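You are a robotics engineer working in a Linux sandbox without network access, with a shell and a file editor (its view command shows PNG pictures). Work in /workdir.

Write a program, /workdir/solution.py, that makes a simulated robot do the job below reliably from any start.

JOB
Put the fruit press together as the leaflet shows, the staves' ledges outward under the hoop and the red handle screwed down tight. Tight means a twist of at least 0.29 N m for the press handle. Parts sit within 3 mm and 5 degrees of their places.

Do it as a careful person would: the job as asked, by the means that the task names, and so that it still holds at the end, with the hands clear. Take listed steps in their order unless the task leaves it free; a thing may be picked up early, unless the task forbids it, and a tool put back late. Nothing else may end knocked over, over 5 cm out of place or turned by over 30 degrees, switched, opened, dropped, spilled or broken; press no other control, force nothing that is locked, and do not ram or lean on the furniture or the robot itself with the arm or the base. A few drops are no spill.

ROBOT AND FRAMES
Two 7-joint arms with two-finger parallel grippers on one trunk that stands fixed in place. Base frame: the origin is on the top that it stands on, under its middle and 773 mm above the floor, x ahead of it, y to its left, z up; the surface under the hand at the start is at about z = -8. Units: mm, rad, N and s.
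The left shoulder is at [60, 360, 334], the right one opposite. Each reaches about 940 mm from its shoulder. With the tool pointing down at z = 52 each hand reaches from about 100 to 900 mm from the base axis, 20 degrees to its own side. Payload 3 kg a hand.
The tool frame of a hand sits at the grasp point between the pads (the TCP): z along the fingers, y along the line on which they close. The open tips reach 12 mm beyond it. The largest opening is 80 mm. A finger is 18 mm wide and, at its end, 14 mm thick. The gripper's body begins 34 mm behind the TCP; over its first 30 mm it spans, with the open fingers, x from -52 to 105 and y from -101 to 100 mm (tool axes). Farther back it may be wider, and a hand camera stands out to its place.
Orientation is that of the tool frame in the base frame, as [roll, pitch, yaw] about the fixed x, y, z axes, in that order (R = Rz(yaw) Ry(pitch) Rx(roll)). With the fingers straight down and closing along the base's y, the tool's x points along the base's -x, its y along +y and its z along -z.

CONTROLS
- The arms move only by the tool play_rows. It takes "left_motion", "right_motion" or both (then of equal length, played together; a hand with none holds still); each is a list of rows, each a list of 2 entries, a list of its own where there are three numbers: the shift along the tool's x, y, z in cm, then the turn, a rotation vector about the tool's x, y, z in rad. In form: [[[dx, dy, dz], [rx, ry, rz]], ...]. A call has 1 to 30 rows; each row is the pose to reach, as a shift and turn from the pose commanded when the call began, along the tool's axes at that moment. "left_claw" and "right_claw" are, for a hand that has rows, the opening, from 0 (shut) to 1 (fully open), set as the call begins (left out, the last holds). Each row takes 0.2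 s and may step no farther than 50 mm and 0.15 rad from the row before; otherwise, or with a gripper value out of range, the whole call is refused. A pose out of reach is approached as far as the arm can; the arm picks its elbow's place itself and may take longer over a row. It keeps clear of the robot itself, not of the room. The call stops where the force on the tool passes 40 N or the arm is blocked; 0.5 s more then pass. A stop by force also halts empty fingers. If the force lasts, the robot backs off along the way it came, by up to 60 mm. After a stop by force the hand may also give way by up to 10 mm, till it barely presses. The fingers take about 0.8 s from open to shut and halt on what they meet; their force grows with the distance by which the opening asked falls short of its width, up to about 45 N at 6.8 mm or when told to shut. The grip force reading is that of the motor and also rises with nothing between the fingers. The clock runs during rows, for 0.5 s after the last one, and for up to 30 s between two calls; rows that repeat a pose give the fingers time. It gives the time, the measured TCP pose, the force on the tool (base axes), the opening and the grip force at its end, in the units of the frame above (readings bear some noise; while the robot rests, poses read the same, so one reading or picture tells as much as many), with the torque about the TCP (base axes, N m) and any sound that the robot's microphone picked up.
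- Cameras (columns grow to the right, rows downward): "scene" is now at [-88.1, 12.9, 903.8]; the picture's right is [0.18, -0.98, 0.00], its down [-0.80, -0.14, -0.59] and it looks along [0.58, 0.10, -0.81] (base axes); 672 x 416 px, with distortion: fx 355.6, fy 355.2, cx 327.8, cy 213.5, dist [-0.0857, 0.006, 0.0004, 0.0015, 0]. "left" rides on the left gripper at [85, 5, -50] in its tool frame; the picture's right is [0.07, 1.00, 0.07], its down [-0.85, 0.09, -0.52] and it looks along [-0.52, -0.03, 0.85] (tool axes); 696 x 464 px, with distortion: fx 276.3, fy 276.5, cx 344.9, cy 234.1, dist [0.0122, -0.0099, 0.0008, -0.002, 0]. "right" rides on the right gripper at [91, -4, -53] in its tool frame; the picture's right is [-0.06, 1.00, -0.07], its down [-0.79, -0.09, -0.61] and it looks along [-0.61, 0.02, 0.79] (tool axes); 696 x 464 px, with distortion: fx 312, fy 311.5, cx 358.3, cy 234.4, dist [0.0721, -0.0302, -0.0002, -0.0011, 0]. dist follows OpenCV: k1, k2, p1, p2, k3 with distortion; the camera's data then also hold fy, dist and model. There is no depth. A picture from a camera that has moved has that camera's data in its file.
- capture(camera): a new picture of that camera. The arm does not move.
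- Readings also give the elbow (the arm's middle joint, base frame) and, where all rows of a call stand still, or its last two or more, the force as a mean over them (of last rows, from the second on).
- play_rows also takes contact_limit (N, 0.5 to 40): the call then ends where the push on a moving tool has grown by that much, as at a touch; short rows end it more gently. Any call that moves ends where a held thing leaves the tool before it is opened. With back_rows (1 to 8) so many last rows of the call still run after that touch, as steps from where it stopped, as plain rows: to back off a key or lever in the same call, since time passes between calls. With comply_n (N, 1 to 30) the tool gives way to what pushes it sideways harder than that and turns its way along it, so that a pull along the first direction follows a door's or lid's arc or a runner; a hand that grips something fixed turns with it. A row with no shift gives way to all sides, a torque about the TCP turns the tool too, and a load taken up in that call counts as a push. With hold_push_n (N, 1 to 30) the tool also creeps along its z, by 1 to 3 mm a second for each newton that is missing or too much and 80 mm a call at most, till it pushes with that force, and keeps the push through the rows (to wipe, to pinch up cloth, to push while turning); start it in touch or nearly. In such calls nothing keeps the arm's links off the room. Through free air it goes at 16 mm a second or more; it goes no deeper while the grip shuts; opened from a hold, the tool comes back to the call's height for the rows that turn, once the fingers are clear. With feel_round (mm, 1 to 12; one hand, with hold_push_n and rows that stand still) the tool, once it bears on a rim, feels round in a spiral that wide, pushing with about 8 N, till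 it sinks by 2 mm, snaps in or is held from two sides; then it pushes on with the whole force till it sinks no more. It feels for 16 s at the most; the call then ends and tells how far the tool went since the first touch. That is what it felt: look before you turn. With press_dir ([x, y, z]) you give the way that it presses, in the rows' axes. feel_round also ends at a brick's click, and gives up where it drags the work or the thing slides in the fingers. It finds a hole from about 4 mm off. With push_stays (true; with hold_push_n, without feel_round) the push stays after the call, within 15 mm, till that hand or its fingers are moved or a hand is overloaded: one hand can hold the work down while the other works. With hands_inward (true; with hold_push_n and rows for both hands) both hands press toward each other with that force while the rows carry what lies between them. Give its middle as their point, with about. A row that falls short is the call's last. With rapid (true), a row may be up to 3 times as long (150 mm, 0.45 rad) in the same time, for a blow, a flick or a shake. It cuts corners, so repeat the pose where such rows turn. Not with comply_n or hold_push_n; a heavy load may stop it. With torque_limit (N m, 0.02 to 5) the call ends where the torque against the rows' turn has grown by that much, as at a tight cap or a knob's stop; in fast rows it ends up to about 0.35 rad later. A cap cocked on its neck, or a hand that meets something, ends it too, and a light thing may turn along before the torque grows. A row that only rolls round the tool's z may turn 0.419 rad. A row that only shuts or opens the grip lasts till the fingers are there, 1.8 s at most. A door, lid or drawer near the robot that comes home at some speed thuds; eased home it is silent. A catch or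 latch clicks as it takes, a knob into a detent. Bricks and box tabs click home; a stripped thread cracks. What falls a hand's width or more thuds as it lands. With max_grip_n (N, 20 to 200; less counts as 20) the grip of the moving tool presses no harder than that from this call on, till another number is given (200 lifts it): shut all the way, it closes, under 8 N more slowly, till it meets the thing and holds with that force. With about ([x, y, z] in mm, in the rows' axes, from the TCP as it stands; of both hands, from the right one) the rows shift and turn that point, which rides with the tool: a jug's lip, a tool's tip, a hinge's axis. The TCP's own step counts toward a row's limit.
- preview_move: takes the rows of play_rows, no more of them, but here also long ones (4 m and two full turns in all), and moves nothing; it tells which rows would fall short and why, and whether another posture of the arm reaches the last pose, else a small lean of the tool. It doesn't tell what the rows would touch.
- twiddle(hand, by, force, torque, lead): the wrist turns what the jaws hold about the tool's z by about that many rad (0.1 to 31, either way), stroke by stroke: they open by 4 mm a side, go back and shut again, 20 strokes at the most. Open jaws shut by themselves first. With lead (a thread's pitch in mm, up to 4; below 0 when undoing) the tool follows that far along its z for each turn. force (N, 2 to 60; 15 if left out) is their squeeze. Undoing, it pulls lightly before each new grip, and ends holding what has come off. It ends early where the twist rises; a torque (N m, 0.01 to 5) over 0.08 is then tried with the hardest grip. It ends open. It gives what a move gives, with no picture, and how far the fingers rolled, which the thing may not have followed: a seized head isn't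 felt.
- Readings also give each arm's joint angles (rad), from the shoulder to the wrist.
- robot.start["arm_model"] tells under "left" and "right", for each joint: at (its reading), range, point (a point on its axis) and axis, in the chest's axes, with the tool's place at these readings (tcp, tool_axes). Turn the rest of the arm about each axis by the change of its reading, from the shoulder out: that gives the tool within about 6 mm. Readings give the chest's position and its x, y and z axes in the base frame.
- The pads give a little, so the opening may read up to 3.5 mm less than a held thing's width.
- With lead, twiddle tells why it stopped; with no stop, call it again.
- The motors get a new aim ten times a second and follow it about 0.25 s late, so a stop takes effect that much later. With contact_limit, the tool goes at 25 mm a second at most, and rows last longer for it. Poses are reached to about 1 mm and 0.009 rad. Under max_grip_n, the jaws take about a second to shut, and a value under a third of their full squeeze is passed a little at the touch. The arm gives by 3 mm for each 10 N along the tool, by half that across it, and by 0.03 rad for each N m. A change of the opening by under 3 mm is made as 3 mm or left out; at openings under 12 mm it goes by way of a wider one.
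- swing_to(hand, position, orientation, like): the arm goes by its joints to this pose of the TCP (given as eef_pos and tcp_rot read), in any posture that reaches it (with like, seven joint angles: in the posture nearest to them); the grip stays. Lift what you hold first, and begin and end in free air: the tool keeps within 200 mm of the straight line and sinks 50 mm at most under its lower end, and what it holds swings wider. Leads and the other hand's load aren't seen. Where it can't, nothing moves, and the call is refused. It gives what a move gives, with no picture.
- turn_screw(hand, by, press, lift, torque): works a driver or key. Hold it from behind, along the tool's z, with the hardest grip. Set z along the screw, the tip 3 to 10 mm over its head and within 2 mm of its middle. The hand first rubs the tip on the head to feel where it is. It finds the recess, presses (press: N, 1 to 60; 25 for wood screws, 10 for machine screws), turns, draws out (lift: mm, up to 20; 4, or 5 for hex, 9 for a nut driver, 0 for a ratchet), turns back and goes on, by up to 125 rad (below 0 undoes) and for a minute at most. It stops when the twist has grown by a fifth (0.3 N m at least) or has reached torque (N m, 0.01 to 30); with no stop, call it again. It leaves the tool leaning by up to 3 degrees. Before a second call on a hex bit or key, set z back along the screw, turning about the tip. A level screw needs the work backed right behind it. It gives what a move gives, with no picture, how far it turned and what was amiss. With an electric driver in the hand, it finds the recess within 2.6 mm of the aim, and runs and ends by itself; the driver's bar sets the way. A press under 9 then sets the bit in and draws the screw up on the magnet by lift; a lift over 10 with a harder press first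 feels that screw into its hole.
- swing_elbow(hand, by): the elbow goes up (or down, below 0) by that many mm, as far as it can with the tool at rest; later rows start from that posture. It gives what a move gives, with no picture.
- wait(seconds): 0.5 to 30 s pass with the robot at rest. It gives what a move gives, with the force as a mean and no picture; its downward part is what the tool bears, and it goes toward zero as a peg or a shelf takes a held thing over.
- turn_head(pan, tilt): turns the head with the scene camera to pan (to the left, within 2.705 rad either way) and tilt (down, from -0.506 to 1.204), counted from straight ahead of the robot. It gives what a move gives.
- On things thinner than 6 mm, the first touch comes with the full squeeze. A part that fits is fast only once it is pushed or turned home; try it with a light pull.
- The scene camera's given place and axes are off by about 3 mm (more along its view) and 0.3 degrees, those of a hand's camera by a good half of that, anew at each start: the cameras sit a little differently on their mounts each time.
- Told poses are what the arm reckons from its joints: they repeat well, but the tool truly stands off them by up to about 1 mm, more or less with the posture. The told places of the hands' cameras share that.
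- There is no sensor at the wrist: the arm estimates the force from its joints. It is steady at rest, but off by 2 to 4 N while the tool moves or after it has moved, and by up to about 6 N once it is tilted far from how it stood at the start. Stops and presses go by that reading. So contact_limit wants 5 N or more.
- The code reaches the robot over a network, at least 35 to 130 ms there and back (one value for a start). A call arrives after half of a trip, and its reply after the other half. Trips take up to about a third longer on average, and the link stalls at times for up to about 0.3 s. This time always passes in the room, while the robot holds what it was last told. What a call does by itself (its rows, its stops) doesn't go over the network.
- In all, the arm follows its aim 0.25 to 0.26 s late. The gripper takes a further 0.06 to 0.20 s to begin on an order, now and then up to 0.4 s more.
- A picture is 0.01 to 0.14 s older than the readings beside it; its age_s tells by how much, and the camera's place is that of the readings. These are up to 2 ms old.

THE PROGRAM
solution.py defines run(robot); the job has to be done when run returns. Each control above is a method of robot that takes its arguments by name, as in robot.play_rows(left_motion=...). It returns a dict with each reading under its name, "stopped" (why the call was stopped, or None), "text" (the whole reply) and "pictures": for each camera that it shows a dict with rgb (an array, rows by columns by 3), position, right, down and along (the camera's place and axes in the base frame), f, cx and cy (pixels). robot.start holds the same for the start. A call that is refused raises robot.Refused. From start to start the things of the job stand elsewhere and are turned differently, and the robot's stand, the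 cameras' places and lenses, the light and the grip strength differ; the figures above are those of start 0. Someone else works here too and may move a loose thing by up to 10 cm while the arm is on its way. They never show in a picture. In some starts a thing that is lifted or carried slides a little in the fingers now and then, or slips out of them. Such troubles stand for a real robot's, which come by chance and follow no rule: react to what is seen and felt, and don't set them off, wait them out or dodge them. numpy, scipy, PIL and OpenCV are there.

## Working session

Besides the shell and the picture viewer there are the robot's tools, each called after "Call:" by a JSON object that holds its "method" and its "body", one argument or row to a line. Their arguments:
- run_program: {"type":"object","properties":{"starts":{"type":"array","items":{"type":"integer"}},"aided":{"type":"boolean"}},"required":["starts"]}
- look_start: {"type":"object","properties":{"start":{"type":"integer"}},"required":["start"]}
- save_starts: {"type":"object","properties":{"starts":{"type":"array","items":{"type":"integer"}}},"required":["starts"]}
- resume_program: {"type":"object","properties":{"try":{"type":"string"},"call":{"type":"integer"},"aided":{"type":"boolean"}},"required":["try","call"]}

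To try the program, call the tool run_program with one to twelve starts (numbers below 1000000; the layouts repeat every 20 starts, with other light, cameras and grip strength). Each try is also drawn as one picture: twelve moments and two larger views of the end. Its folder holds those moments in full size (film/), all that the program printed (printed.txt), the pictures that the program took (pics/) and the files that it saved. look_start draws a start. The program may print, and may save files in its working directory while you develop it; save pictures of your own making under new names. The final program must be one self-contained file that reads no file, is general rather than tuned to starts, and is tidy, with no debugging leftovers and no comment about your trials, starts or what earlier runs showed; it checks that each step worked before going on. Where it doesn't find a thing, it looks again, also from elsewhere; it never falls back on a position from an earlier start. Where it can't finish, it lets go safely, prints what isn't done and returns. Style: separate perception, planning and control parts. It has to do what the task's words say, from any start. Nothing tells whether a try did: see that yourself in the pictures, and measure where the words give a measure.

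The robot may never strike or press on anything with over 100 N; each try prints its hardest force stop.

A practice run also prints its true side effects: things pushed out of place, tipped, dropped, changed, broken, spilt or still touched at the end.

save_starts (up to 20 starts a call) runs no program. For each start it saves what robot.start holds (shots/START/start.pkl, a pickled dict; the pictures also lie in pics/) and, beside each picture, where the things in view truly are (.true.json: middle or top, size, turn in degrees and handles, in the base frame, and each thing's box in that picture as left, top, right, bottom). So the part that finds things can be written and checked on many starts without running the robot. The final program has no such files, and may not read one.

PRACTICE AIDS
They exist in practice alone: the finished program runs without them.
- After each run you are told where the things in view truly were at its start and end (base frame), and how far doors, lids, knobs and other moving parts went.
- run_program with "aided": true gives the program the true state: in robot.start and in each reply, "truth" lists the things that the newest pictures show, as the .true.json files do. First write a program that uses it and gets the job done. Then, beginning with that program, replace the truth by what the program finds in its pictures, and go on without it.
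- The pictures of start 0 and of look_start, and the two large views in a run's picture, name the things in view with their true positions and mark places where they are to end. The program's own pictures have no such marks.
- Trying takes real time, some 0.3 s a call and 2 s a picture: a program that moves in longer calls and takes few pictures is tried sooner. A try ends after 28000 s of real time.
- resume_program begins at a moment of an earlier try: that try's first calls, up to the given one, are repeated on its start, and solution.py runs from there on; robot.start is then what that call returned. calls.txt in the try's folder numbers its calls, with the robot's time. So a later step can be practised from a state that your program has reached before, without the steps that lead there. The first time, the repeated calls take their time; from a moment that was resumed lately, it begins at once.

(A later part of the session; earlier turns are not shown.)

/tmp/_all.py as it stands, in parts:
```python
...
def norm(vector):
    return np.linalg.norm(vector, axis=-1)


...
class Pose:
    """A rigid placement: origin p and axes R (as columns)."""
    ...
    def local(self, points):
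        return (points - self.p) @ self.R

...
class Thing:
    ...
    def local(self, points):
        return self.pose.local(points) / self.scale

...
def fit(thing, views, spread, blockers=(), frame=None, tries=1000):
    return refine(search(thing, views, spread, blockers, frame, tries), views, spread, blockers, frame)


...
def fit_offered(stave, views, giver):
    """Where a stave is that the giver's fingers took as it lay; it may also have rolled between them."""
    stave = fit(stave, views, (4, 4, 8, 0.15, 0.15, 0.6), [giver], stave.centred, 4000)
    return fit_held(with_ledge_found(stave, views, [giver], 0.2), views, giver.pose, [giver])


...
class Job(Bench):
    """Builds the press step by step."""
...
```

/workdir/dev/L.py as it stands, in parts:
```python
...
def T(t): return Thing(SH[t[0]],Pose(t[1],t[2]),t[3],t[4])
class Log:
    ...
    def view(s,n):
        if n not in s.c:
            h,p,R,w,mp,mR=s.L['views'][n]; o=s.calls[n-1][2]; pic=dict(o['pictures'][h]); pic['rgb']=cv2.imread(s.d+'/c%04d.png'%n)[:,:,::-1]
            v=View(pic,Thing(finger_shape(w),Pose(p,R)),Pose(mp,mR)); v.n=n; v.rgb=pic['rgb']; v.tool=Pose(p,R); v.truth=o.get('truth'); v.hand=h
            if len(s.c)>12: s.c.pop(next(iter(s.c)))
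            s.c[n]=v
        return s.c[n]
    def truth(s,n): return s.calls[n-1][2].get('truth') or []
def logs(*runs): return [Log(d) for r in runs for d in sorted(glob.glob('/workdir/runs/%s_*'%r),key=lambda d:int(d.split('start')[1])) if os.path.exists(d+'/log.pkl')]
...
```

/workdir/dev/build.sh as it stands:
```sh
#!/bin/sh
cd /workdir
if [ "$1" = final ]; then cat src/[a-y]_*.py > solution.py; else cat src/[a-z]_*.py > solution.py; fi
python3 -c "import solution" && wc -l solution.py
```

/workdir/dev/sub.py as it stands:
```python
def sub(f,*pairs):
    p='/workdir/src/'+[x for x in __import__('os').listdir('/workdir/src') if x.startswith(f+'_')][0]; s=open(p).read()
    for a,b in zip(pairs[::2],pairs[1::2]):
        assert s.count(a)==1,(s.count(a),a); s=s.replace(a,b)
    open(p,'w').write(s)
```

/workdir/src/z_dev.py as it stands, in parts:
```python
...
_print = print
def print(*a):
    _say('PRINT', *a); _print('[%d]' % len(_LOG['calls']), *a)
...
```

View /workdir/v/a.png

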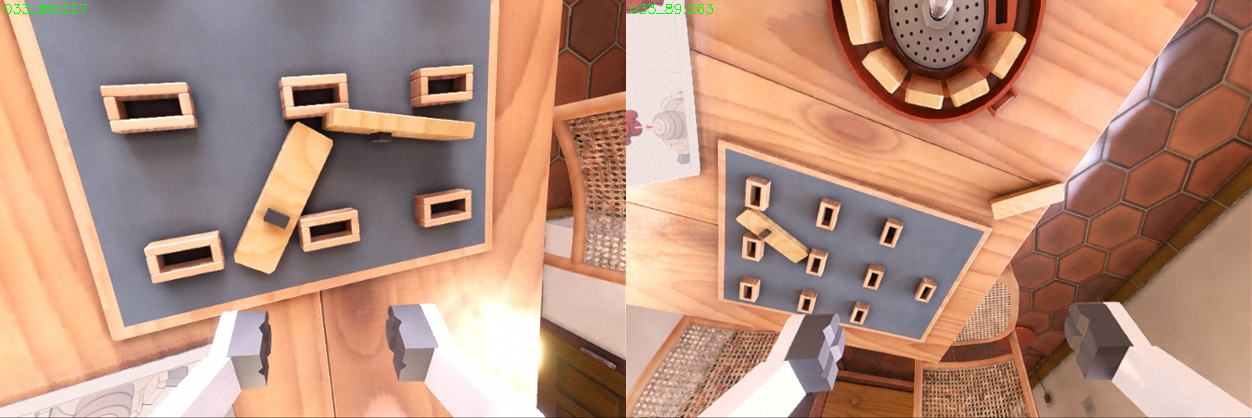

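```bash
cd /workdir/dev; ./lg 033_89 234 259 200 | sed 's/q \[[^]]*\]//' | cut -c1-150; python3 L.py 1.6 2 033_89:245,246:c
```

```text
[234] r 2 t=438 [508.4 -266.4 44.1] [3.14 0.005 -1.651] F [-1.7 1.1 0.8] Tz -0.11 w 24.6 0.0  
[235] r 9 {act_limit: 7} t=441 [508.6 -266.5 22.4] [3.142 0.003 -1.651] F [-1.1 -0.3 1.8] Tz -0.06 w 24.7 0.3  
[236] r 1 {ight_claw: 0.0} t=442 [508.5 -266.3 22.4] [-3.14 0.004 -1.647] F [-2.4 0.8 2.5] Tz 0.09 w 8.2 35.9  
[237] r 20 t=446 [600.1 -119.7 294.0] [-3.136 0.948 -1.899] F [0.1 -0.4 -0.7] Tz -0.36 w 7.5 36.2  
[238] r 1 t=447 [600.0 -120.2 294.0] [-3.136 0.948 -1.899] F [0.2 -0.4 -0.5] Tz -0.37 w 7.5 35.8  
[239] r 2 t=448 [600.0 -120.2 293.9] [-3.136 0.948 -1.899] F [0.3 -0.4 -0.5] Tz -0.36 w 7.5 36.5  
[240] l 17 {left_claw: 1.0} t=452 [628.7 -31.8 330.8] [3.136 0.62 1.234] F [0.4 -0.8 -0.4] Tz 0.04 w 79.6 0.0  
[241] l 2 t=453 [629.5 -31.7 330.6] [3.135 0.62 1.234] F [-0.4 -0.5 -0.2] Tz 0.12 w 79.6 0.1  
[242] capture right
[243] capture left
[243] fit fit_offered stave 0.27 [ 597.72 -126.99 262.04] moved [0.2 0.76 2.78] tilt 37.7 yaw 161.9
[243] fit fit_held stave 0.27 [ 597.75 -126.92 262.17] moved [0.22 0.82 0.29] tilt 38.0 yaw 161.9
[243] fit fit_held stave 0.42 [ 598.23 -125.11 263.15] moved [0.47 1.44 0.15] tilt 55.0 yaw 161.0
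[244] l 20 {left_claw: 0.52} t=458 [630.4 10.2 364.1] [-2.316 0.175 2.716] F [-0.3 -2.8 -0.1] Tz 0.19 w 41.6 0.1  
[245] l 4 {left_claw: 0.52} t=460 [630.3 17.3 364.7] [-2.173 0.099 2.938] F [1.2 -3.5 -0.2] Tz 0.04 w 41.6 0.0  
[246] l 2 t=461 [630.7 17.8 364.9] [-2.175 0.101 2.935] F [1.3 -3.1 -0.4] Tz 0.07 w 41.6 0.1  
[246] GRIP left stave purpose 0 cost 0.8 w 25.6 open 41.6 depth 12.0 at [-0. 0. 91.3] lean 0.97
[247] l 4 t=462 [622.3 -39.1 326.2] [-2.175 0.1 2.935] F [-2.0 -3.2 0.5] Tz 0.1 w 41.6 0.0  
[248] l 2 t=463 [624.1 -38.2 326.1] [-2.175 0.099 2.944] F [-2.0 -3.6 1.0] Tz 0.11 w 41.6 0.0  
[249] l 8 {act_limit: 7} t=465 [622.4 -53.4 315.5] [-2.177 0.101 2.946] F [-1.5 0.0 0.6] Tz 0.22 w 41.7 0.5  
[250] l 1 {left_claw: 0.0} t=467 [624.4 -51.8 315.5] [-2.175 0.107 2.951] F [-1.3 4.5 0.9] Tz 0.31 w 0.0 25.1  
[251] l 1 {left_claw: 0.62} t=468 [622.6 -55.6 314.9] [-2.176 0.102 2.944] F [-2.4 -2.7 -0.5] Tz 0.33 w 49.9 0.1  
[252] l 5 t=470 [631.5 18.2 365.3] [-2.176 0.102 2.944] F [-1.6 -3.4 -1.4] Tz 0.03 w 49.9 0.1  
[253] l 20 t=474 [467.8 499.5 356.5] [3.138 -0.002 1.576] F [-0.7 0.7 -1.2] Tz -0.07 w 49.9 0.1  
[254] l 3 t=475 [468.2 499.2 329.6] [3.138 -0.002 1.576] F [0.2 1.0 0.1] Tz -0.01 w 49.9 0.0  
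[255] l 2 t=476 [470.3 500.0 330.6] [-3.136 0.001 1.569] F [0.2 1.0 -0.5] Tz -0.01 w 49.9 0.1  
[255] PRINT stave: the fingers shut on nothing
[256] r 20 t=482 [618.3 -24.0 308.7] [-3.138 0.339 -0.105] F [-1.9 0.3 0.0] Tz -0.12 w 7.6 36.4  
[257] r 1 t=483 [618.2 -24.3 308.7] [-3.138 0.339 -0.103] F [-1.5 0.5 0.3] Tz -0.07 w 7.6 36.5  
[258] r 27 {act_limit: 9} t=485 [618.5 -24.5 261.9] [-3.138 0.339 -0.103] F [-2.4 1.8 -0.1] Tz -0.04 w 0.0 27.5  row 5 (right hand): the held thing le
[258] PRINT stave: it slipped out of the fingers
[259] r 1 {ight_claw: 0.07} t=486 [618.5 -24.4 262.1] [-3.136 0.339 -0.103] F [-2.5 2.1 0.0] Tz -0.02 w 6.0 0.2  
```

View /workdir/v/a.png

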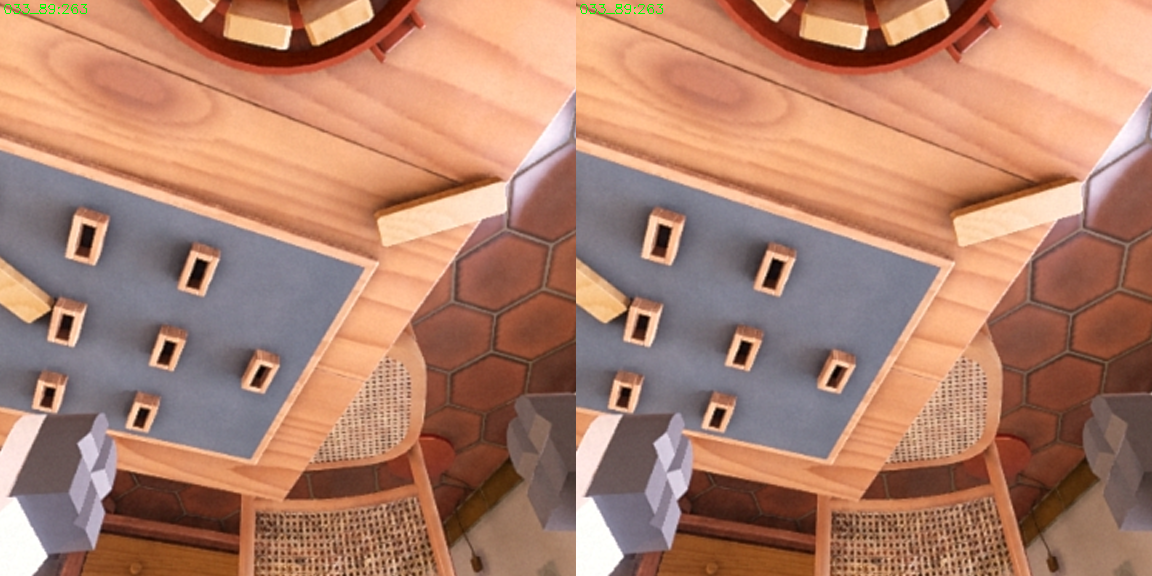

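```bash
cd /workdir/dev; python3 L.py 1.6 2 033_89:242,243:c; python3 - <<'E'
from L import *
l=Log('033_89')
for n in (242,243,263): print([ (x['centre'],x['tilt'],x['yaw']) for x in l.truth(n) if 'stave' in x['name'] and (x['centre'][2]>100 or x['tilt']>20)])
# all hand-overs so far
for l in logs('030','031','032','033'):
    out=[]
    for k,f in enumerate(l.fits):
        if f[1]=='fit_offered':
            g=max(l.fits[k+1:k+3],key=lambda g:g[4][4]); a,b=T(f[3]),T(g[4])
            t=[x for x in l.truth(f[0]) if 'stave' in x['name'] and x['centre'][2]>100]
            out.append('%.2f/%s'%(b.score, '%.0f,%.0f'%(norm(b.middle-t[0]['centre']),t[0]['tilt']) if t else '-'))
    print(l.name,' '.join(out))
E
```

```text
[([608.0, -90.0, 280.0], 69, -109.0), ([467.0, -183.0, 5.0], 90, 63.0)]
[([608.0, -90.0, 280.0], 69, -109.0), ([467.0, -183.0, 5.0], 90, 63.0)]
[([727.0, 2.0, -3.0], 84, -48.0), ([467.0, -183.0, 5.0], 90, 63.0)]
030_48 
031_60 0.79/3,36 0.76/5,36
031_61 0.64/2,47 0.79/4,48 0.76/7,36 0.69/4,26 0.64/1,29 0.82/5,31 0.68/5,47 0.66/2,30
031_62 0.79/3,35 0.70/6,36 0.72/7,35
031_63 0.69/1,35 0.76/2,29
031_64 0.66/3,30 0.66/6,36 0.62/3,34 0.64/2,30 0.70/7,37
031_65 0.81/3,35 0.73/4,45
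032_60 0.84/2,35 0.74/2,36 0.79/3,35 0.74/1,35 0.77/2,35 0.76/2,35
032_62 0.69/1,154 0.67/2,29 0.71/7,35 0.71/2,43
032_66 0.74/3,57 0.72/3,149 0.74/3,29 0.73/2,30 0.75/3,35 0.73/3,29
032_67 0.80/3,37 0.68/3,36 0.65/3,36
032_68 0.78/3,36 0.73/4,35 0.71/4,36 0.71/3,29
032_69 0.76/2,27 0.69/3,30 0.72/7,36
033_62 
033_67 0.81/5,36 0.69/4,30 0.76/4,39
033_80 
033_81 
033_82 
033_83 
033_84 
033_85 
033_86 
033_87 
033_88 0.68/2,150 0.69/1,30
033_89 0.42/9,69 0.75/1,30 0.74/3,35
```

View /workdir/v/a.png

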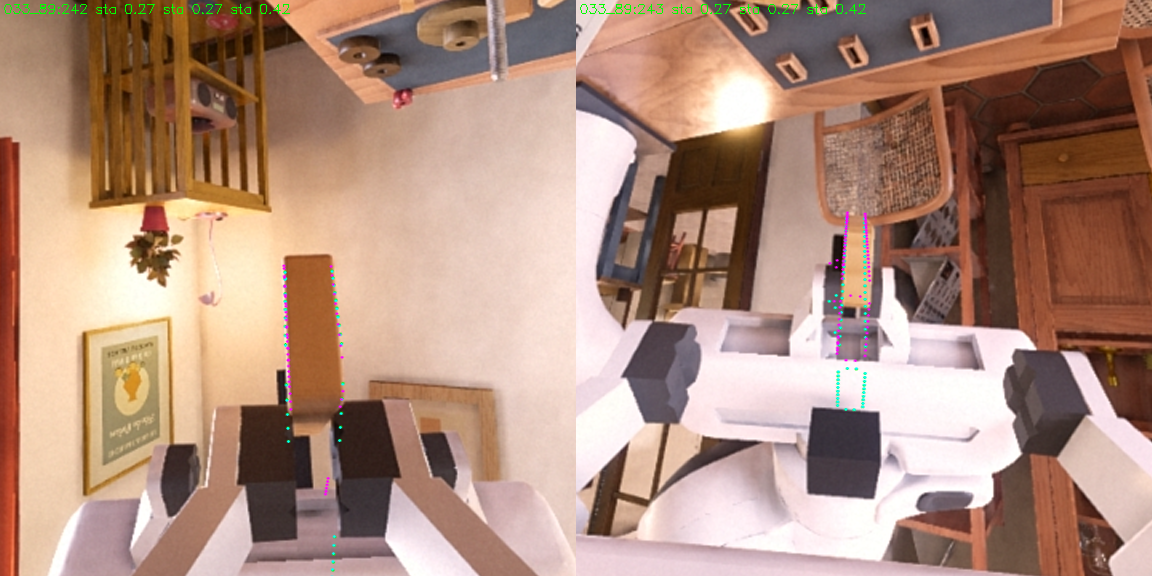

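```bash
cd /workdir/dev; python3 - <<'E'
from sub import sub
sub('d', '''    """Where a stave is that the giver's fingers took as it lay; it may also have rolled between them."""
    stave = fit(stave, views, (4, 4, 8, 0.15, 0.15, 0.6), [giver], stave.centred, 4000)
''', '''    """Where a stave is that the giver's fingers took as it lay; it may have rolled or swung down between them."""
    rolled = fit(stave, views, (4, 4, 8, 0.15, 0.15, 0.6), [giver], stave.centred, 4000)
    swung = fit(stave, views, (12, 1, 12, 0.03, 1.7, 0.03), [giver], giver.pose @ Pose(6 * Z), 12000)
    stave = swung if swung.score > rolled.score + 0.1 else rolled
''')
sub('g', "if stave.score < 0.35 or giver", "if stave.score < 0.5 or giver", '"its top does not stick out of the fingers"', '"its top is not seen to stick out of the fingers"')
E
python3 - <<'E'
from L import *
for l in [Log(n) for n in ('033_89','033_88','032_66','031_61')]:
    for k,f in enumerate(l.fits):
        if f[1]=='fit_offered':
            views=[l.view(n) for n in f[2]]; t0=time.time(); b=fit_offered(T(f[3]),views,views[0].fingers)
            t=[x for x in l.truth(f[0]) if 'stave' in x['name'] and x['centre'][2]>100]
            print(l.name,f[0],'%.2f'%b.score,'err %.0f'%norm(b.middle-t[0]['centre']),t[0]['tilt'],'%.0f'%np.degrees(b.tilt),views[0].tool.local(b.top),'%.1fs'%(time.time()-t0))
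E
```

```text
033_89 243 0.68 err 5 69 71 [-45.2    0.24  62.72] 0.5s
033_89 287 0.75 err 1 30 31 [-49.08  -0.15   2.26] 0.5s
033_89 383 0.74 err 3 35 37 [-64.28   0.47  10.3 ] 0.5s
033_88 280 0.68 err 2 150 150 [39.86 -0.   10.03] 0.5s
033_88 348 0.69 err 1 30 29 [-45.35  -0.19   0.08] 0.5s
032_66 315 0.74 err 3 57 57 [-64.48  -1.08  34.87] 0.5s
032_66 359 0.72 err 3 149 148 [17.44 -0.79  3.87] 0.5s
032_66 398 0.73 err 3 29 30 [-45.46  -0.39   0.17] 0.5s
032_66 437 0.73 err 2 30 30 [-68.03   0.9   -0.65] 0.5s
032_66 562 0.75 err 3 35 36 [-46.6   -0.63   8.71] 0.5s
032_66 627 0.73 err 3 29 30 [-46.48  -0.6   -0.92] 0.5s
031_61 276 0.64 err 2 47 48 [-48.33   0.15   9.11] 0.5s
031_61 322 0.80 err 6 48 53 [-59.41  -0.15  39.11] 0.4s
031_61 384 0.79 err 6 36 37 [-73.31   0.13  23.73] 0.4s
031_61 432 0.69 err 4 26 27 [-51.73   0.96  -1.34] 0.5s
031_61 563 0.64 err 1 29 31 [-47.1   -0.09   4.37] 0.5s
031_61 599 0.81 err 5 31 35 [-62.72  -0.34   5.1 ] 0.4s
031_61 666 0.68 err 5 47 49 [-61.97   0.06  27.21] 0.5s
031_61 761 0.66 err 2 30 27 [-44.32   0.15   2.53] 0.5s
```

```bash
cd /workdir/dev; python3 - <<'E'
from sub import sub
sub('g', "    except (*job.setbacks, DeadEnd) as trouble:\n", "    except Exception as trouble:  # whatever it was, the hands have to let go safely\n")
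sub('z', "_INJ = {'p': {}, 'due': None, 'n': 0, 'max': 4, 'steps': 99}", "_INJ = {'p': {'stave':.04,'drain plate':.3,'hoop':.3,'pressing plate':.3,'block':.2,'washer':.3,'handle':.3}, 'due': None, 'n': 0, 'max': 3, 'steps': 99}",
"_run = run\n", """_build = Job.build
def _build2(s):
    try: _build(s)
    except (DeadEnd, Trouble): raise
    except Exception: _print(traceback.format_exc()[-700:]); raise
Job.build = _build2
_run = run
""", "[v.n for v in views]", "[getattr(v, 'n', 0) for v in views]")
E
./build.sh
```

```text
2005 solution.py
```

Call:
{"method": "run_program", "body": {
  "starts": [100,101,102,103,104,105,106,107,108,109,81,126],
  "aided": true
}}

```text
start 100: the program ran to its end; ended at 997 s after 608 calls; force stops 0; side effects: none; picture: runs/036_start100/film.png
truly, at the start (base frame, mm): fruit press pan middle [571.0, 49.0, 67.0], turned 111.0 degrees; press drain plate middle [552.0, 426.0, 28.0], turned -160.0 degrees; press stave middle [409.0, -303.0, 41.0], turned 84.0 degrees; press stave middle [400.0, -226.0, 41.0], turned 93.0 degrees; press stave middle [399.0, -159.0, 41.0], turned 81.0 degrees; press stave middle [476.0, -318.0, 41.0], turned 88.0 degrees; press stave middle [512.0, -237.0, 41.0], turned 86.0 degrees; press stave middle [468.0, -152.0, 41.0], turned 107.0 degrees; press stave middle [556.0, -312.0, 41.0], turned 102.0 degrees; press stave middle [586.0, -241.0, 41.0], turned 92.0 degrees; press stave middle [551.0, -155.0, 41.0], turned 95.0 degrees; press stave middle [661.0, -226.0, 41.0], turned 101.0 degrees; press hoop middle [376.0, 426.0, 6.0], turned -153.0 degrees; pressing plate middle [527.0, 292.0, 13.0], turned 2.0 degrees; round press block middle [666.0, 306.0,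 6.0], turned -122.0 degrees; round press block middle [537.0, 525.0, 3.0], turned -147.0 degrees
truly, at the end (base frame, mm): fruit press pan middle [571.0, 49.0, 67.0], turned 111.0 degrees; press drain plate middle [565.0, 48.0, 33.0], turned -156.0 degrees; press stave middle [605.0, 79.0, 46.0], turned 129.0 degrees; press stave middle [547.0, 95.0, 46.0], turned -159.0 degrees; press stave middle [579.0, 96.0, 46.0], turned 165.0 degrees; press stave middle [607.0, 20.0, 46.0], turned 57.0 degrees; press stave middle [583.0, 0.0, 46.0], turned 21.0 degrees; press stave middle [616.0, 49.0, 46.0], turned 93.0 degrees; press stave middle [525.0, 15.0, 46.0], turned -51.0 degrees; press stave middle [514.0, 45.0, 46.0], turned -87.0 degrees; press stave middle [552.0, -2.0, 46.0], turned -15.0 degrees; press stave middle [522.0, 75.0, 46.0], turned -123.0 degrees; press hoop middle [565.0, 48.0, 66.0], turned -69.0 degrees; pressing plate middle [566.0, 48.0, 75.0], turned 6.0 degrees; round press block middle [566.0, 46.0, 96.0], turned -141.0 degrees; round press block middle [565.0, 47.0, 109.0], turned -142.0 degrees
[188] stave: it is not where it was
[258] hoop: it slipped out of the fingers
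[283] hoop: it slipped out of the fingers
[395] block: it slipped out of the fingers
twist [0.75, 0.9]
[603] The press is together and its handle is tight.
last step 16 calls 608 real 1528

start 101: the program ran to its end; ended at 1770 s after 852 calls; force stops 0; side effects: none; picture: runs/036_start101/film.png
truly, at the start (base frame, mm): fruit press pan middle [584.0, -1.0, 70.0], turned 115.0 degrees; press drain plate middle [672.0, 335.0, 30.0], turned -50.0 degrees; press stave middle [482.0, -367.0, 44.0], turned 77.0 degrees; press stave middle [449.0, -278.0, 44.0], turned 94.0 degrees; press stave middle [448.0, -202.0, 44.0], turned 84.0 degrees; press stave middle [516.0, -375.0, 44.0], turned 95.0 degrees; press stave middle [514.0, -300.0, 44.0], turned 85.0 degrees; press stave middle [544.0, -215.0, 44.0], turned 87.0 degrees; press stave middle [597.0, -367.0, 44.0], turned 74.0 degrees; press stave middle [590.0, -300.0, 44.0], turned 86.0 degrees; press stave middle [620.0, -218.0, 44.0], turned 87.0 degrees; press stave middle [676.0, -298.0, 44.0], turned 94.0 degrees; press hoop middle [520.0, 347.0, 8.0], turned 111.0 degrees; pressing plate middle [581.0, 223.0, 15.0], turned -76.0 degrees; round press block middle [741.0, 242.0, 8.0], turned 148.0 degrees; round press block middle [769.0, 462.0, 0.0], turned -78.0 degrees
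truly, at the end (base frame, mm): fruit press pan middle [584.0, -1.0, 70.0], turned 115.0 degrees; press drain plate middle [579.0, -3.0, 35.0], turned -82.0 degrees; press stave middle [617.0, 31.0, 48.0], turned 133.0 degrees; press stave middle [557.0, 43.0, 49.0], turned -154.0 degrees; press stave middle [589.0, 47.0, 48.0], turned 169.0 degrees; press stave middle [630.0, 3.0, 48.0], turned 97.0 degrees; press stave middle [625.0, -29.0, 48.0], turned 61.0 degrees; press stave middle [601.0, -51.0, 48.0], turned 25.0 degrees; press stave middle [541.0, -39.0, 48.0], turned -47.0 degrees; press stave middle [569.0, -55.0, 48.0], turned -11.0 degrees; press stave middle [528.0, -10.0, 48.0], turned -83.0 degrees; press stave middle [534.0, 22.0, 48.0], turned -120.0 degrees; press hoop middle [579.0, -5.0, 69.0], turned 115.0 degrees; pressing plate middle [580.0, -4.0, 79.0], turned -72.0 degrees; round press block middle [580.0, -4.0, 113.0], turned 152.0 degrees; round press block middle [579.0, -4.0, 100.0], turned -105.0 degrees
[32] drain plate: it slipped out of the fingers
[137] drain plate: it is not where it was
[277] drain plate: it slipped out of the fingers
[362] drain plate: it slipped out of the fingers
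twist [0.85, 0.81]
[847] The press is together and its handle is tight.
last step 16 calls 852 real 2820

start 102: the program ran to its end; ended at 1539 s after 568 calls; force stops 0; side effects: none; picture: runs/036_start102/film.png
truly, at the start (base frame, mm): fruit press pan middle [471.0, -31.0, 74.0], turned 104.0 degrees; press drain plate middle [534.0, 298.0, 36.0], turned -123.0 degrees; press stave middle [327.0, -411.0, 48.0], turned 89.0 degrees; press stave middle [341.0, -339.0, 48.0], turned 103.0 degrees; press stave middle [367.0, -247.0, 48.0], turned 84.0 degrees; press stave middle [444.0, -403.0, 48.0], turned 104.0 degrees; press stave middle [433.0, -334.0, 48.0], turned 84.0 degrees; press stave middle [459.0, -248.0, 48.0], turned 81.0 degrees; press stave middle [480.0, -426.0, 48.0], turned 73.0 degrees; press stave middle [485.0, -340.0, 48.0], turned 73.0 degrees; press stave middle [517.0, -263.0, 48.0], turned 84.0 degrees; press stave middle [558.0, -349.0, 48.0], turned 68.0 degrees; press hoop middle [387.0, 367.0, 12.0], turned 89.0 degrees; pressing plate middle [500.0, 206.0, 21.0], turned -131.0 degrees; round press block middle [637.0, 141.0, 13.0], turned -153.0 degrees; round press block middle [657.0, 225.0, 13.0], turned 62.0 degrees
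truly, at the end (base frame, mm): fruit press pan middle [471.0, -31.0, 74.0], turned 104.0 degrees; press drain plate middle [522.0, 170.0, 32.0], turned 72.0 degrees; press stave middle [327.0, -411.0, 48.0], turned 89.0 degrees; press stave middle [341.0, -339.0, 48.0], turned 103.0 degrees; press stave middle [367.0, -247.0, 48.0], turned 84.0 degrees; press stave middle [444.0, -403.0, 48.0], turned 104.0 degrees; press stave middle [433.0, -334.0, 48.0], turned 84.0 degrees; press stave middle [459.0, -248.0, 48.0], turned 81.0 degrees; press stave middle [480.0, -426.0, 48.0], turned 73.0 degrees; press stave middle [485.0, -340.0, 48.0], turned 73.0 degrees; press stave middle [517.0, -263.0, 48.0], turned 84.0 degrees; press stave middle [558.0, -349.0, 48.0], turned 68.0 degrees; press hoop middle [387.0, 367.0, 12.0], turned 89.0 degrees; pressing plate middle [499.0, 208.0, 21.0], turned -131.0 degrees; round press block middle [637.0, 141.0, 13.0], turned -153.0 degrees; round press block middle [657.0, 225.0, 13.0], turned 62.0 degrees
[32] drain plate: it slipped out of the fingers
[175] drain plate: it is not where it was
[317] drain plate: it is not where it was
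[380] drain plate: it is not where it was
[564] Stopped: the drain plate is not to be found. Not done: drain plate, stave, stave, stave, stave, stave, stave, stave, stave, stave, stave, hoop, pressing plate, block, block, washer, handle
last step 0 calls 568 real 2128

start 103: the program ran to its end; ended at 1808 s after 818 calls; force stops 0; side effects: none; picture: runs/036_start103/film.png
truly, at the start (base frame, mm): fruit press pan middle [509.0, 59.0, 69.0], turned 86.0 degrees; press drain plate middle [580.0, 394.0, 29.0], turned 137.0 degrees; press stave middle [397.0, -326.0, 43.0], turned 83.0 degrees; press stave middle [400.0, -240.0, 43.0], turned 98.0 degrees; press stave middle [435.0, -172.0, 43.0], turned 86.0 degrees; press stave middle [473.0, -341.0, 43.0], turned 92.0 degrees; press stave middle [510.0, -251.0, 43.0], turned 92.0 degrees; press stave middle [481.0, -176.0, 43.0], turned 85.0 degrees; press stave middle [566.0, -334.0, 43.0], turned 88.0 degrees; press stave middle [548.0, -269.0, 43.0], turned 86.0 degrees; press stave middle [588.0, -166.0, 43.0], turned 95.0 degrees; press stave middle [629.0, -256.0, 43.0], turned 88.0 degrees; press hoop middle [376.0, 404.0, 6.0], turned -160.0 degrees; pressing plate middle [467.0, 281.0, 14.0], turned 112.0 degrees; round press block middle [643.0, 248.0, 7.0], turned 90.0 degrees; round press block middle [641.0, 317.0, 7.0], turned 94.0 degrees
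truly, at the end (base frame, mm): fruit press pan middle [509.0, 59.0, 69.0], turned 86.0 degrees; press drain plate middle [503.0, 59.0, 34.0], turned 141.0 degrees; press stave middle [536.0, 97.0, 47.0], turned 140.0 degrees; press stave middle [507.0, 111.0, 47.0], turned 176.0 degrees; press stave middle [554.0, 72.0, 47.0], turned 104.0 degrees; press stave middle [552.0, 40.0, 47.0], turned 68.0 degrees; press stave middle [500.0, 8.0, 47.0], turned -4.0 degrees; press stave middle [531.0, 15.0, 47.0], turned 32.0 degrees; press stave middle [455.0, 47.0, 47.0], turned -76.0 degrees; press stave middle [470.0, 20.0, 47.0], turned -40.0 degrees; press stave middle [456.0, 79.0, 47.0], turned -112.0 degrees; press stave middle [476.0, 103.0, 47.0], turned -148.0 degrees; press hoop middle [489.0, 86.0, 71.0], turned -109.0 degrees; pressing plate middle [467.0, 281.0, 14.0], turned 112.0 degrees; round press block middle [643.0, 248.0, 7.0], turned 90.0 degrees; round press block middle [641.0, 317.0, 7.0], turned 94.0 degrees
[32] drain plate: it slipped out of the fingers
[57] drain plate: it slipped out of the fingers
[303] hoop: it slipped out of the fingers
[459] hoop: it is not where it was
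[497] hoop: it is not where it was
[645] hoop: it is not where it was
[813] Stopped: the hoop is not to be found. Not done: hoop, pressing plate, block, block, washer, handle
last step 11 calls 818 real 2221

start 104: the program ran to its end; ended at 1582 s after 708 calls; force stops 0; side effects: none; picture: runs/036_start104/film.png
truly, at the start (base frame, mm): fruit press pan middle [585.0, -59.0, 70.0], turned 81.0 degrees; press drain plate middle [631.0, 362.0, 31.0], turned -135.0 degrees; press stave middle [424.0, -409.0, 44.0], turned 98.0 degrees; press stave middle [421.0, -313.0, 44.0], turned 76.0 degrees; press stave middle [456.0, -243.0, 44.0], turned 85.0 degrees; press stave middle [499.0, -400.0, 44.0], turned 94.0 degrees; press stave middle [502.0, -349.0, 44.0], turned 101.0 degrees; press stave middle [554.0, -241.0, 44.0], turned 65.0 degrees; press stave middle [568.0, -407.0, 44.0], turned 75.0 degrees; press stave middle [581.0, -342.0, 44.0], turned 93.0 degrees; press stave middle [624.0, -253.0, 44.0], turned 81.0 degrees; press stave middle [662.0, -324.0, 44.0], turned 81.0 degrees; press hoop middle [468.0, 391.0, 5.0], turned -169.0 degrees; pressing plate middle [612.0, 188.0, 15.0], turned 50.0 degrees; round press block middle [719.0, 190.0, 8.0], turned -77.0 degrees; round press block middle [722.0, 301.0, 8.0], turned 144.0 degrees
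truly, at the end (base frame, mm): fruit press pan middle [585.0, -59.0, 70.0], turned 81.0 degrees; press drain plate middle [580.0, -58.0, 35.0], turned -133.0 degrees; press stave middle [617.0, -22.0, 49.0], turned 135.0 degrees; press stave middle [588.0, -7.0, 49.0], turned 171.0 degrees; press stave middle [631.0, -51.0, 49.0], turned 98.0 degrees; press stave middle [626.0, -82.0, 49.0], turned 62.0 degrees; press stave middle [603.0, -104.0, 49.0], turned 26.0 degrees; press stave middle [571.0, -109.0, 49.0], turned -10.0 degrees; press stave middle [543.0, -94.0, 49.0], turned -45.0 degrees; press stave middle [529.0, -66.0, 49.0], turned -81.0 degrees; press stave middle [534.0, -34.0, 49.0], turned -117.0 degrees; press stave middle [557.0, -12.0, 49.0], turned -153.0 degrees; press hoop middle [580.0, -57.0, 69.0], turned -100.0 degrees; pressing plate middle [581.0, -58.0, 79.0], turned 54.0 degrees; round press block middle [579.0, -58.0, 113.0], turned -71.0 degrees; round press block middle [580.0, -58.0, 100.0], turned 144.0 degrees
[205] stave: it slipped out of the fingers
[274] stave: it slipped out of the fingers
[353] stave: it slipped out of the fingers
[493] block: it slipped out of the fingers
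[519] block: it slipped out of the fingers
[704] Stopped: the block is not to be found. Not done: block, block, washer, handle
last step 13 calls 708 real 2180

start 105: the program ran to its end; ended at 1032 s after 601 calls; force stops 0; side effects: none; picture: runs/036_start105/film.png
truly, at the start (base frame, mm): fruit press pan middle [523.0, 70.0, 70.0], turned 105.0 degrees; press drain plate middle [496.0, 453.0, 29.0], turned -22.0 degrees; press stave middle [407.0, -341.0, 43.0], turned 103.0 degrees; press stave middle [394.0, -249.0, 43.0], turned 98.0 degrees; press stave middle [432.0, -151.0, 43.0], turned 80.0 degrees; press stave middle [483.0, -333.0, 43.0], turned 95.0 degrees; press stave middle [476.0, -254.0, 43.0], turned 103.0 degrees; press stave middle [478.0, -159.0, 43.0], turned 94.0 degrees; press stave middle [557.0, -317.0, 43.0], turned 101.0 degrees; press stave middle [559.0, -234.0, 43.0], turned 86.0 degrees; press stave middle [553.0, -164.0, 43.0], turned 77.0 degrees; press stave middle [635.0, -226.0, 43.0], turned 96.0 degrees; press hoop middle [383.0, 383.0, 5.0], turned -69.0 degrees; pressing plate middle [497.0, 307.0, 13.0], turned 70.0 degrees; round press block middle [598.0, 286.0, 5.0], turned -121.0 degrees; round press block middle [593.0, 357.0, 5.0], turned 53.0 degrees
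truly, at the end (base frame, mm): fruit press pan middle [443.0, 113.0, 70.0], turned 105.0 degrees; press drain plate middle [437.0, 112.0, 34.0], turned -18.0 degrees; press stave middle [482.0, 141.0, 48.0], turned 123.0 degrees; press stave middle [456.0, 162.0, 48.0], turned 159.0 degrees; press stave middle [491.0, 109.0, 48.0], turned 88.0 degrees; press stave middle [418.0, 61.0, 48.0], turned -20.0 degrees; press stave middle [479.0, 78.0, 48.0], turned 52.0 degrees; press stave middle [451.0, 59.0, 48.0], turned 15.0 degrees; press stave middle [392.0, 82.0, 48.0], turned -57.0 degrees; press stave middle [394.0, 146.0, 48.0], turned -128.0 degrees; press stave middle [383.0, 114.0, 48.0], turned -93.0 degrees; press stave middle [423.0, 164.0, 48.0], turned -164.0 degrees; press hoop middle [437.0, 112.0, 70.0], turned -74.0 degrees; pressing plate middle [438.0, 111.0, 79.0], turned 74.0 degrees; round press block middle [436.0, 112.0, 101.0], turned -132.0 degrees; round press block middle [438.0, 112.0, 115.0], turned 60.0 degrees
[47] drain plate: it slipped out of the fingers
[408] block: it slipped out of the fingers
[448] washer: it slipped out of the fingers
twist [0.78, 1.11]
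[597] The press is together and its handle is tight.
last step 16 calls 601 real 1526

start 106: the program ran to its end; ended at 1048 s after 562 calls; force stops 0; side effects: none; picture: runs/036_start106/film.png
truly, at the start (base frame, mm): fruit press pan middle [496.0, 25.0, 76.0], turned 82.0 degrees; press drain plate middle [641.0, 321.0, 36.0], turned -32.0 degrees; press stave middle [304.0, -364.0, 49.0], turned 79.0 degrees; press stave middle [327.0, -289.0, 49.0], turned 84.0 degrees; press stave middle [318.0, -206.0, 49.0], turned 88.0 degrees; press stave middle [395.0, -378.0, 49.0], turned 84.0 degrees; press stave middle [378.0, -293.0, 49.0], turned 100.0 degrees; press stave middle [396.0, -213.0, 49.0], turned 74.0 degrees; press stave middle [457.0, -369.0, 49.0], turned 76.0 degrees; press stave middle [480.0, -305.0, 49.0], turned 84.0 degrees; press stave middle [469.0, -208.0, 49.0], turned 89.0 degrees; press stave middle [573.0, -299.0, 49.0], turned 84.0 degrees; press hoop middle [413.0, 354.0, 13.0], turned -138.0 degrees; pressing plate middle [488.0, 233.0, 21.0], turned -32.0 degrees; round press block middle [642.0, 184.0, 13.0], turned 140.0 degrees; round press block middle [518.0, 329.0, 13.0], turned -34.0 degrees
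truly, at the end (base frame, mm): fruit press pan middle [496.0, 25.0, 76.0], turned 82.0 degrees; press drain plate middle [490.0, 26.0, 41.0], turned -31.0 degrees; press stave middle [542.0, 34.0, 54.0], turned 100.0 degrees; press stave middle [537.0, 3.0, 54.0], turned 64.0 degrees; press stave middle [515.0, -20.0, 54.0], turned 27.0 degrees; press stave middle [482.0, -26.0, 54.0], turned -8.0 degrees; press stave middle [527.0, 63.0, 54.0], turned 136.0 degrees; press stave middle [454.0, -12.0, 54.0], turned -44.0 degrees; press stave middle [439.0, 17.0, 54.0], turned -80.0 degrees; press stave middle [497.0, 78.0, 54.0], turned 172.0 degrees; press stave middle [443.0, 49.0, 54.0], turned -117.0 degrees; press stave middle [466.0, 72.0, 54.0], turned -152.0 degrees; press hoop middle [490.0, 26.0, 75.0], turned -98.0 degrees; pressing plate middle [490.0, 26.0, 85.0], turned -28.0 degrees; round press block middle [490.0, 27.0, 106.0], turned 144.0 degrees; round press block middle [490.0, 27.0, 119.0], turned -31.0 degrees
[85] stave: it slipped out of the fingers
[411] handle: it slipped out of the fingers
twist [0.91, 0.92]
[557] The press is together and its handle is tight.
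last step 16 calls 562 real 1568

start 107: the program ran to its end; ended at 1645 s after 700 calls; force stops 0; side effects: none; picture: runs/036_start107/film.png
truly, at the start (base frame, mm): fruit press pan middle [506.0, 39.0, 67.0], turned 98.0 degrees; press drain plate middle [691.0, 427.0, 26.0], turned -170.0 degrees; press stave middle [448.0, -340.0, 41.0], turned 90.0 degrees; press stave middle [414.0, -263.0, 41.0], turned 88.0 degrees; press stave middle [405.0, -186.0, 41.0], turned 74.0 degrees; press stave middle [487.0, -332.0, 41.0], turned 80.0 degrees; press stave middle [488.0, -261.0, 41.0], turned 95.0 degrees; press stave middle [487.0, -182.0, 41.0], turned 109.0 degrees; press stave middle [582.0, -340.0, 41.0], turned 91.0 degrees; press stave middle [595.0, -246.0, 41.0], turned 92.0 degrees; press stave middle [579.0, -182.0, 41.0], turned 91.0 degrees; press stave middle [672.0, -245.0, 41.0], turned 97.0 degrees; press hoop middle [404.0, 389.0, 6.0], turned 153.0 degrees; pressing plate middle [540.0, 266.0, 14.0], turned -115.0 degrees; round press block middle [592.0, 400.0, 6.0], turned 49.0 degrees; round press block middle [633.0, 347.0, 6.0], turned 122.0 degrees
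truly, at the end (base frame, mm): fruit press pan middle [506.0, 39.0, 67.0], turned 98.0 degrees; press drain plate middle [501.0, 38.0, 33.0], turned -162.0 degrees; press stave middle [546.0, 60.0, 46.0], turned 116.0 degrees; press stave middle [551.0, 29.0, 46.0], turned 80.0 degrees; press stave middle [524.0, 82.0, 46.0], turned 152.0 degrees; press stave middle [477.0, -7.0, 46.0], turned -28.0 degrees; press stave middle [508.0, -12.0, 46.0], turned 8.0 degrees; press stave middle [536.0, 1.0, 46.0], turned 44.0 degrees; press stave middle [451.0, 47.0, 46.0], turned -100.0 degrees; press stave middle [466.0, 73.0, 46.0], turned -136.0 degrees; press stave middle [455.0, 16.0, 46.0], turned -64.0 degrees; press stave middle [494.0, 86.0, 46.0], turned -172.0 degrees; press hoop middle [467.0, 118.0, 43.0], turned -138.0 degrees; pressing plate middle [540.0, 266.0, 14.0], turned -115.0 degrees; round press block middle [592.0, 400.0, 6.0], turned 49.0 degrees; round press block middle [633.0, 347.0, 6.0], turned 122.0 degrees
[32] drain plate: it slipped out of the fingers
[227] stave: it slipped out of the fingers
[249] stave: it slipped out of the fingers
[272] stave: it slipped out of the fingers
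[327] stave: something is in the hand's way
[331] stave: something is in the hand's way
[516] hoop: it slipped out of the fingers
[696] Stopped: the hoop is not to be found. Not done: hoop, pressing plate, block, block, washer, handle
last step 11 calls 700 real 2176

start 108: the program ran to its end; ended at 1044 s after 540 calls; force stops 0; side effects: none; picture: runs/036_start108/film.png
truly, at the start (base frame, mm): fruit press pan middle [511.0, -54.0, 71.0], turned 96.0 degrees; press drain plate middle [580.0, 367.0, 33.0], turned 103.0 degrees; press stave middle [366.0, -403.0, 46.0], turned 67.0 degrees; press stave middle [390.0, -326.0, 46.0], turned 85.0 degrees; press stave middle [376.0, -234.0, 46.0], turned 68.0 degrees; press stave middle [457.0, -412.0, 46.0], turned 85.0 degrees; press stave middle [465.0, -333.0, 46.0], turned 85.0 degrees; press stave middle [472.0, -254.0, 46.0], turned 85.0 degrees; press stave middle [511.0, -408.0, 46.0], turned 65.0 degrees; press stave middle [559.0, -328.0, 46.0], turned 98.0 degrees; press stave middle [530.0, -258.0, 46.0], turned 85.0 degrees; press stave middle [587.0, -341.0, 46.0], turned 89.0 degrees; press hoop middle [396.0, 316.0, 10.0], turned -173.0 degrees; pressing plate middle [569.0, 167.0, 18.0], turned -9.0 degrees; round press block middle [712.0, 167.0, 10.0], turned -99.0 degrees; round press block middle [686.0, 245.0, 10.0], turned 157.0 degrees
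truly, at the end (base frame, mm): fruit press pan middle [511.0, -54.0, 71.0], turned 96.0 degrees; press drain plate middle [506.0, -54.0, 37.0], turned 108.0 degrees; press stave middle [552.0, -33.0, 50.0], turned 114.0 degrees; press stave middle [531.0, -10.0, 50.0], turned 150.0 degrees; press stave middle [555.0, -64.0, 50.0], turned 77.0 degrees; press stave middle [539.0, -92.0, 50.0], turned 42.0 degrees; press stave middle [511.0, -105.0, 50.0], turned 6.0 degrees; press stave middle [480.0, -98.0, 50.0], turned -30.0 degrees; press stave middle [456.0, -44.0, 50.0], turned -102.0 degrees; press stave middle [459.0, -75.0, 50.0], turned -65.0 degrees; press stave middle [471.0, -16.0, 50.0], turned -138.0 degrees; press hoop middle [506.0, -53.0, 71.0], turned -83.0 degrees; pressing plate middle [505.0, -55.0, 80.0], turned -5.0 degrees; round press block middle [506.0, -54.0, 101.0], turned -90.0 degrees; round press block middle [505.0, -55.0, 114.0], turned 162.0 degrees; brass thrust ring middle [448.0, 178.0, 8.0], turned 0.0 degrees
[243] hoop: it slipped out of the fingers
[342] block: it slipped out of the fingers
[466] block: it is not where it was
[491] block: the hand cannot get at it
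[519] block: the left arm does not reach that far
[521] block: the left arm does not reach that far
[523] block: the left arm does not reach that far
[525] block: the left arm does not reach that far
[527] block: the left arm does not reach that far
[529] block: the left arm does not reach that far
[531] block: the left arm does not reach that far
[533] block: the left arm does not reach that far
[535] block: the left arm does not reach that far
[537] block: the left arm does not reach that far
[537] Stopped: the block failed 12 times. Not done: block, washer, handle
last step 14 calls 540 real 1334

start 109: the program ran to its end; ended at 1126 s after 632 calls; force stops 0; side effects: none; picture: runs/036_start109/film.png
truly, at the start (base frame, mm): fruit press pan middle [550.0, 115.0, 70.0], turned 70.0 degrees; press drain plate middle [536.0, 478.0, 29.0], turned -86.0 degrees; press stave middle [477.0, -273.0, 43.0], turned 88.0 degrees; press stave middle [450.0, -211.0, 43.0], turned 95.0 degrees; press stave middle [457.0, -107.0, 43.0], turned 110.0 degrees; press stave middle [536.0, -287.0, 43.0], turned 95.0 degrees; press stave middle [505.0, -206.0, 43.0], turned 83.0 degrees; press stave middle [520.0, -120.0, 43.0], turned 95.0 degrees; press stave middle [586.0, -275.0, 43.0], turned 88.0 degrees; press stave middle [607.0, -196.0, 43.0], turned 98.0 degrees; press stave middle [579.0, -98.0, 43.0], turned 111.0 degrees; press stave middle [673.0, -210.0, 43.0], turned 110.0 degrees; press hoop middle [359.0, 457.0, 3.0], turned -99.0 degrees; pressing plate middle [558.0, 352.0, 13.0], turned 159.0 degrees; round press block middle [670.0, 373.0, 5.0], turned 95.0 degrees; round press block middle [653.0, 435.0, 5.0], turned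 5.0 degrees
truly, at the end (base frame, mm): fruit press pan middle [550.0, 115.0, 70.0], turned 70.0 degrees; press drain plate middle [545.0, 118.0, 34.0], turned -82.0 degrees; press stave middle [587.0, 84.0, 48.0], turned 52.0 degrees; press stave middle [598.0, 115.0, 48.0], turned 88.0 degrees; press stave middle [589.0, 148.0, 48.0], turned 124.0 degrees; press stave middle [527.0, 67.0, 48.0], turned -20.0 degrees; press stave middle [560.0, 66.0, 48.0], turned 16.0 degrees; press stave middle [563.0, 168.0, 48.0], turned 160.0 degrees; press stave middle [491.0, 119.0, 48.0], turned -92.0 degrees; press stave middle [502.0, 150.0, 48.0], turned -128.0 degrees; press stave middle [500.0, 88.0, 48.0], turned -56.0 degrees; press stave middle [530.0, 169.0, 48.0], turned -164.0 degrees; press hoop middle [545.0, 118.0, 69.0], turned -110.0 degrees; pressing plate middle [546.0, 117.0, 79.0], turned 163.0 degrees; round press block middle [544.0, 117.0, 101.0], turned 72.0 degrees; round press block middle [545.0, 117.0, 114.0], turned 9.0 degrees
[32] drain plate: it slipped out of the fingers
[190] stave: it slipped out of the fingers
[281] stave: the right arm does not reach that far
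[282] stave: the right arm does not reach that far
[283] stave: the right arm does not reach that far
[389] pressing plate: it slipped out of the fingers
[459] washer: it slipped out of the fingers
twist [0.74, 0.6]
[628] The press is together and its handle is tight.
last step 16 calls 632 real 1769

start 81: the program ran to its end; ended at 1036 s after 564 calls; force stops 0; side effects: none; picture: runs/036_start81/film.png
truly, at the start (base frame, mm): fruit press pan middle [584.0, -1.0, 70.0], turned 115.0 degrees; press drain plate middle [672.0, 335.0, 30.0], turned -50.0 degrees; press stave middle [482.0, -367.0, 44.0], turned 77.0 degrees; press stave middle [449.0, -278.0, 44.0], turned 94.0 degrees; press stave middle [448.0, -202.0, 44.0], turned 84.0 degrees; press stave middle [516.0, -375.0, 44.0], turned 95.0 degrees; press stave middle [514.0, -300.0, 44.0], turned 85.0 degrees; press stave middle [544.0, -215.0, 44.0], turned 87.0 degrees; press stave middle [597.0, -366.0, 44.0], turned 74.0 degrees; press stave middle [590.0, -300.0, 44.0], turned 86.0 degrees; press stave middle [620.0, -218.0, 44.0], turned 87.0 degrees; press stave middle [676.0, -298.0, 44.0], turned 94.0 degrees; press hoop middle [520.0, 347.0, 8.0], turned 111.0 degrees; pressing plate middle [581.0, 223.0, 15.0], turned -76.0 degrees; round press block middle [741.0, 242.0, 8.0], turned 148.0 degrees; round press block middle [769.0, 462.0, 0.0], turned -78.0 degrees
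truly, at the end (base frame, mm): fruit press pan middle [584.0, -1.0, 70.0], turned 114.0 degrees; press drain plate middle [579.0, -4.0, 35.0], turned -46.0 degrees; press stave middle [631.0, 2.0, 48.0], turned 96.0 degrees; press stave middle [589.0, 48.0, 48.0], turned 168.0 degrees; press stave middle [618.0, 32.0, 48.0], turned 132.0 degrees; press stave middle [624.0, -29.0, 48.0], turned 60.0 degrees; press stave middle [558.0, 43.0, 49.0], turned -156.0 degrees; press stave middle [601.0, -51.0, 48.0], turned 24.0 degrees; press stave middle [541.0, -38.0, 48.0], turned -48.0 degrees; press stave middle [569.0, -55.0, 48.0], turned -12.0 degrees; press stave middle [528.0, -9.0, 48.0], turned -84.0 degrees; press stave middle [534.0, 22.0, 48.0], turned -120.0 degrees; press hoop middle [580.0, -4.0, 69.0], turned 114.0 degrees; pressing plate middle [580.0, -3.0, 79.0], turned -73.0 degrees; round press block middle [580.0, -4.0, 113.0], turned 152.0 degrees; round press block middle [580.0, -4.0, 100.0], turned -74.0 degrees
[155] stave: it slipped out of the fingers
[388] washer: it slipped out of the fingers
twist [0.75, 0.83]
[560] The press is together and its handle is tight.
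last step 16 calls 564 real 1804

start 126: the program ran to its end; ended at 1000 s after 575 calls; force stops 0; side effects: none; picture: runs/036_start126/film.png
truly, at the start (base frame, mm): fruit press pan middle [496.0, 25.0, 76.0], turned 82.0 degrees; press drain plate middle [641.0, 321.0, 36.0], turned -32.0 degrees; press stave middle [304.0, -364.0, 49.0], turned 79.0 degrees; press stave middle [327.0, -289.0, 49.0], turned 84.0 degrees; press stave middle [318.0, -207.0, 49.0], turned 88.0 degrees; press stave middle [395.0, -378.0, 49.0], turned 84.0 degrees; press stave middle [378.0, -293.0, 49.0], turned 100.0 degrees; press stave middle [396.0, -213.0, 49.0], turned 74.0 degrees; press stave middle [457.0, -369.0, 49.0], turned 76.0 degrees; press stave middle [480.0, -305.0, 49.0], turned 84.0 degrees; press stave middle [469.0, -208.0, 49.0], turned 89.0 degrees; press stave middle [573.0, -299.0, 49.0], turned 84.0 degrees; press hoop middle [413.0, 353.0, 13.0], turned -138.0 degrees; pressing plate middle [488.0, 233.0, 21.0], turned -32.0 degrees; round press block middle [642.0, 184.0, 13.0], turned 140.0 degrees; round press block middle [518.0, 329.0, 13.0], turned -34.0 degrees
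truly, at the end (base frame, mm): fruit press pan middle [496.0, 25.0, 76.0], turned 82.0 degrees; press drain plate middle [490.0, 26.0, 41.0], turned -28.0 degrees; press stave middle [498.0, 78.0, 54.0], turned 172.0 degrees; press stave middle [527.0, 63.0, 54.0], turned 135.0 degrees; press stave middle [542.0, 35.0, 54.0], turned 99.0 degrees; press stave middle [514.0, -20.0, 54.0], turned 28.0 degrees; press stave middle [537.0, 3.0, 54.0], turned 63.0 degrees; press stave middle [482.0, -26.0, 54.0], turned -8.0 degrees; press stave middle [453.0, -12.0, 54.0], turned -44.0 degrees; press stave middle [443.0, 49.0, 54.0], turned -116.0 degrees; press stave middle [439.0, 17.0, 54.0], turned -80.0 degrees; press stave middle [465.0, 72.0, 54.0], turned -152.0 degrees; press hoop middle [490.0, 27.0, 75.0], turned -98.0 degrees; pressing plate middle [490.0, 26.0, 85.0], turned -28.0 degrees; round press block middle [490.0, 26.0, 106.0], turned 145.0 degrees; round press block middle [490.0, 26.0, 119.0], turned -33.0 degrees
[189] stave: it slipped out of the fingers
[269] hoop: it slipped out of the fingers
[294] hoop: it slipped out of the fingers
twist [0.98, 1.0]
[571] The press is together and its handle is tight.
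last step 16 calls 575 real 1560
```

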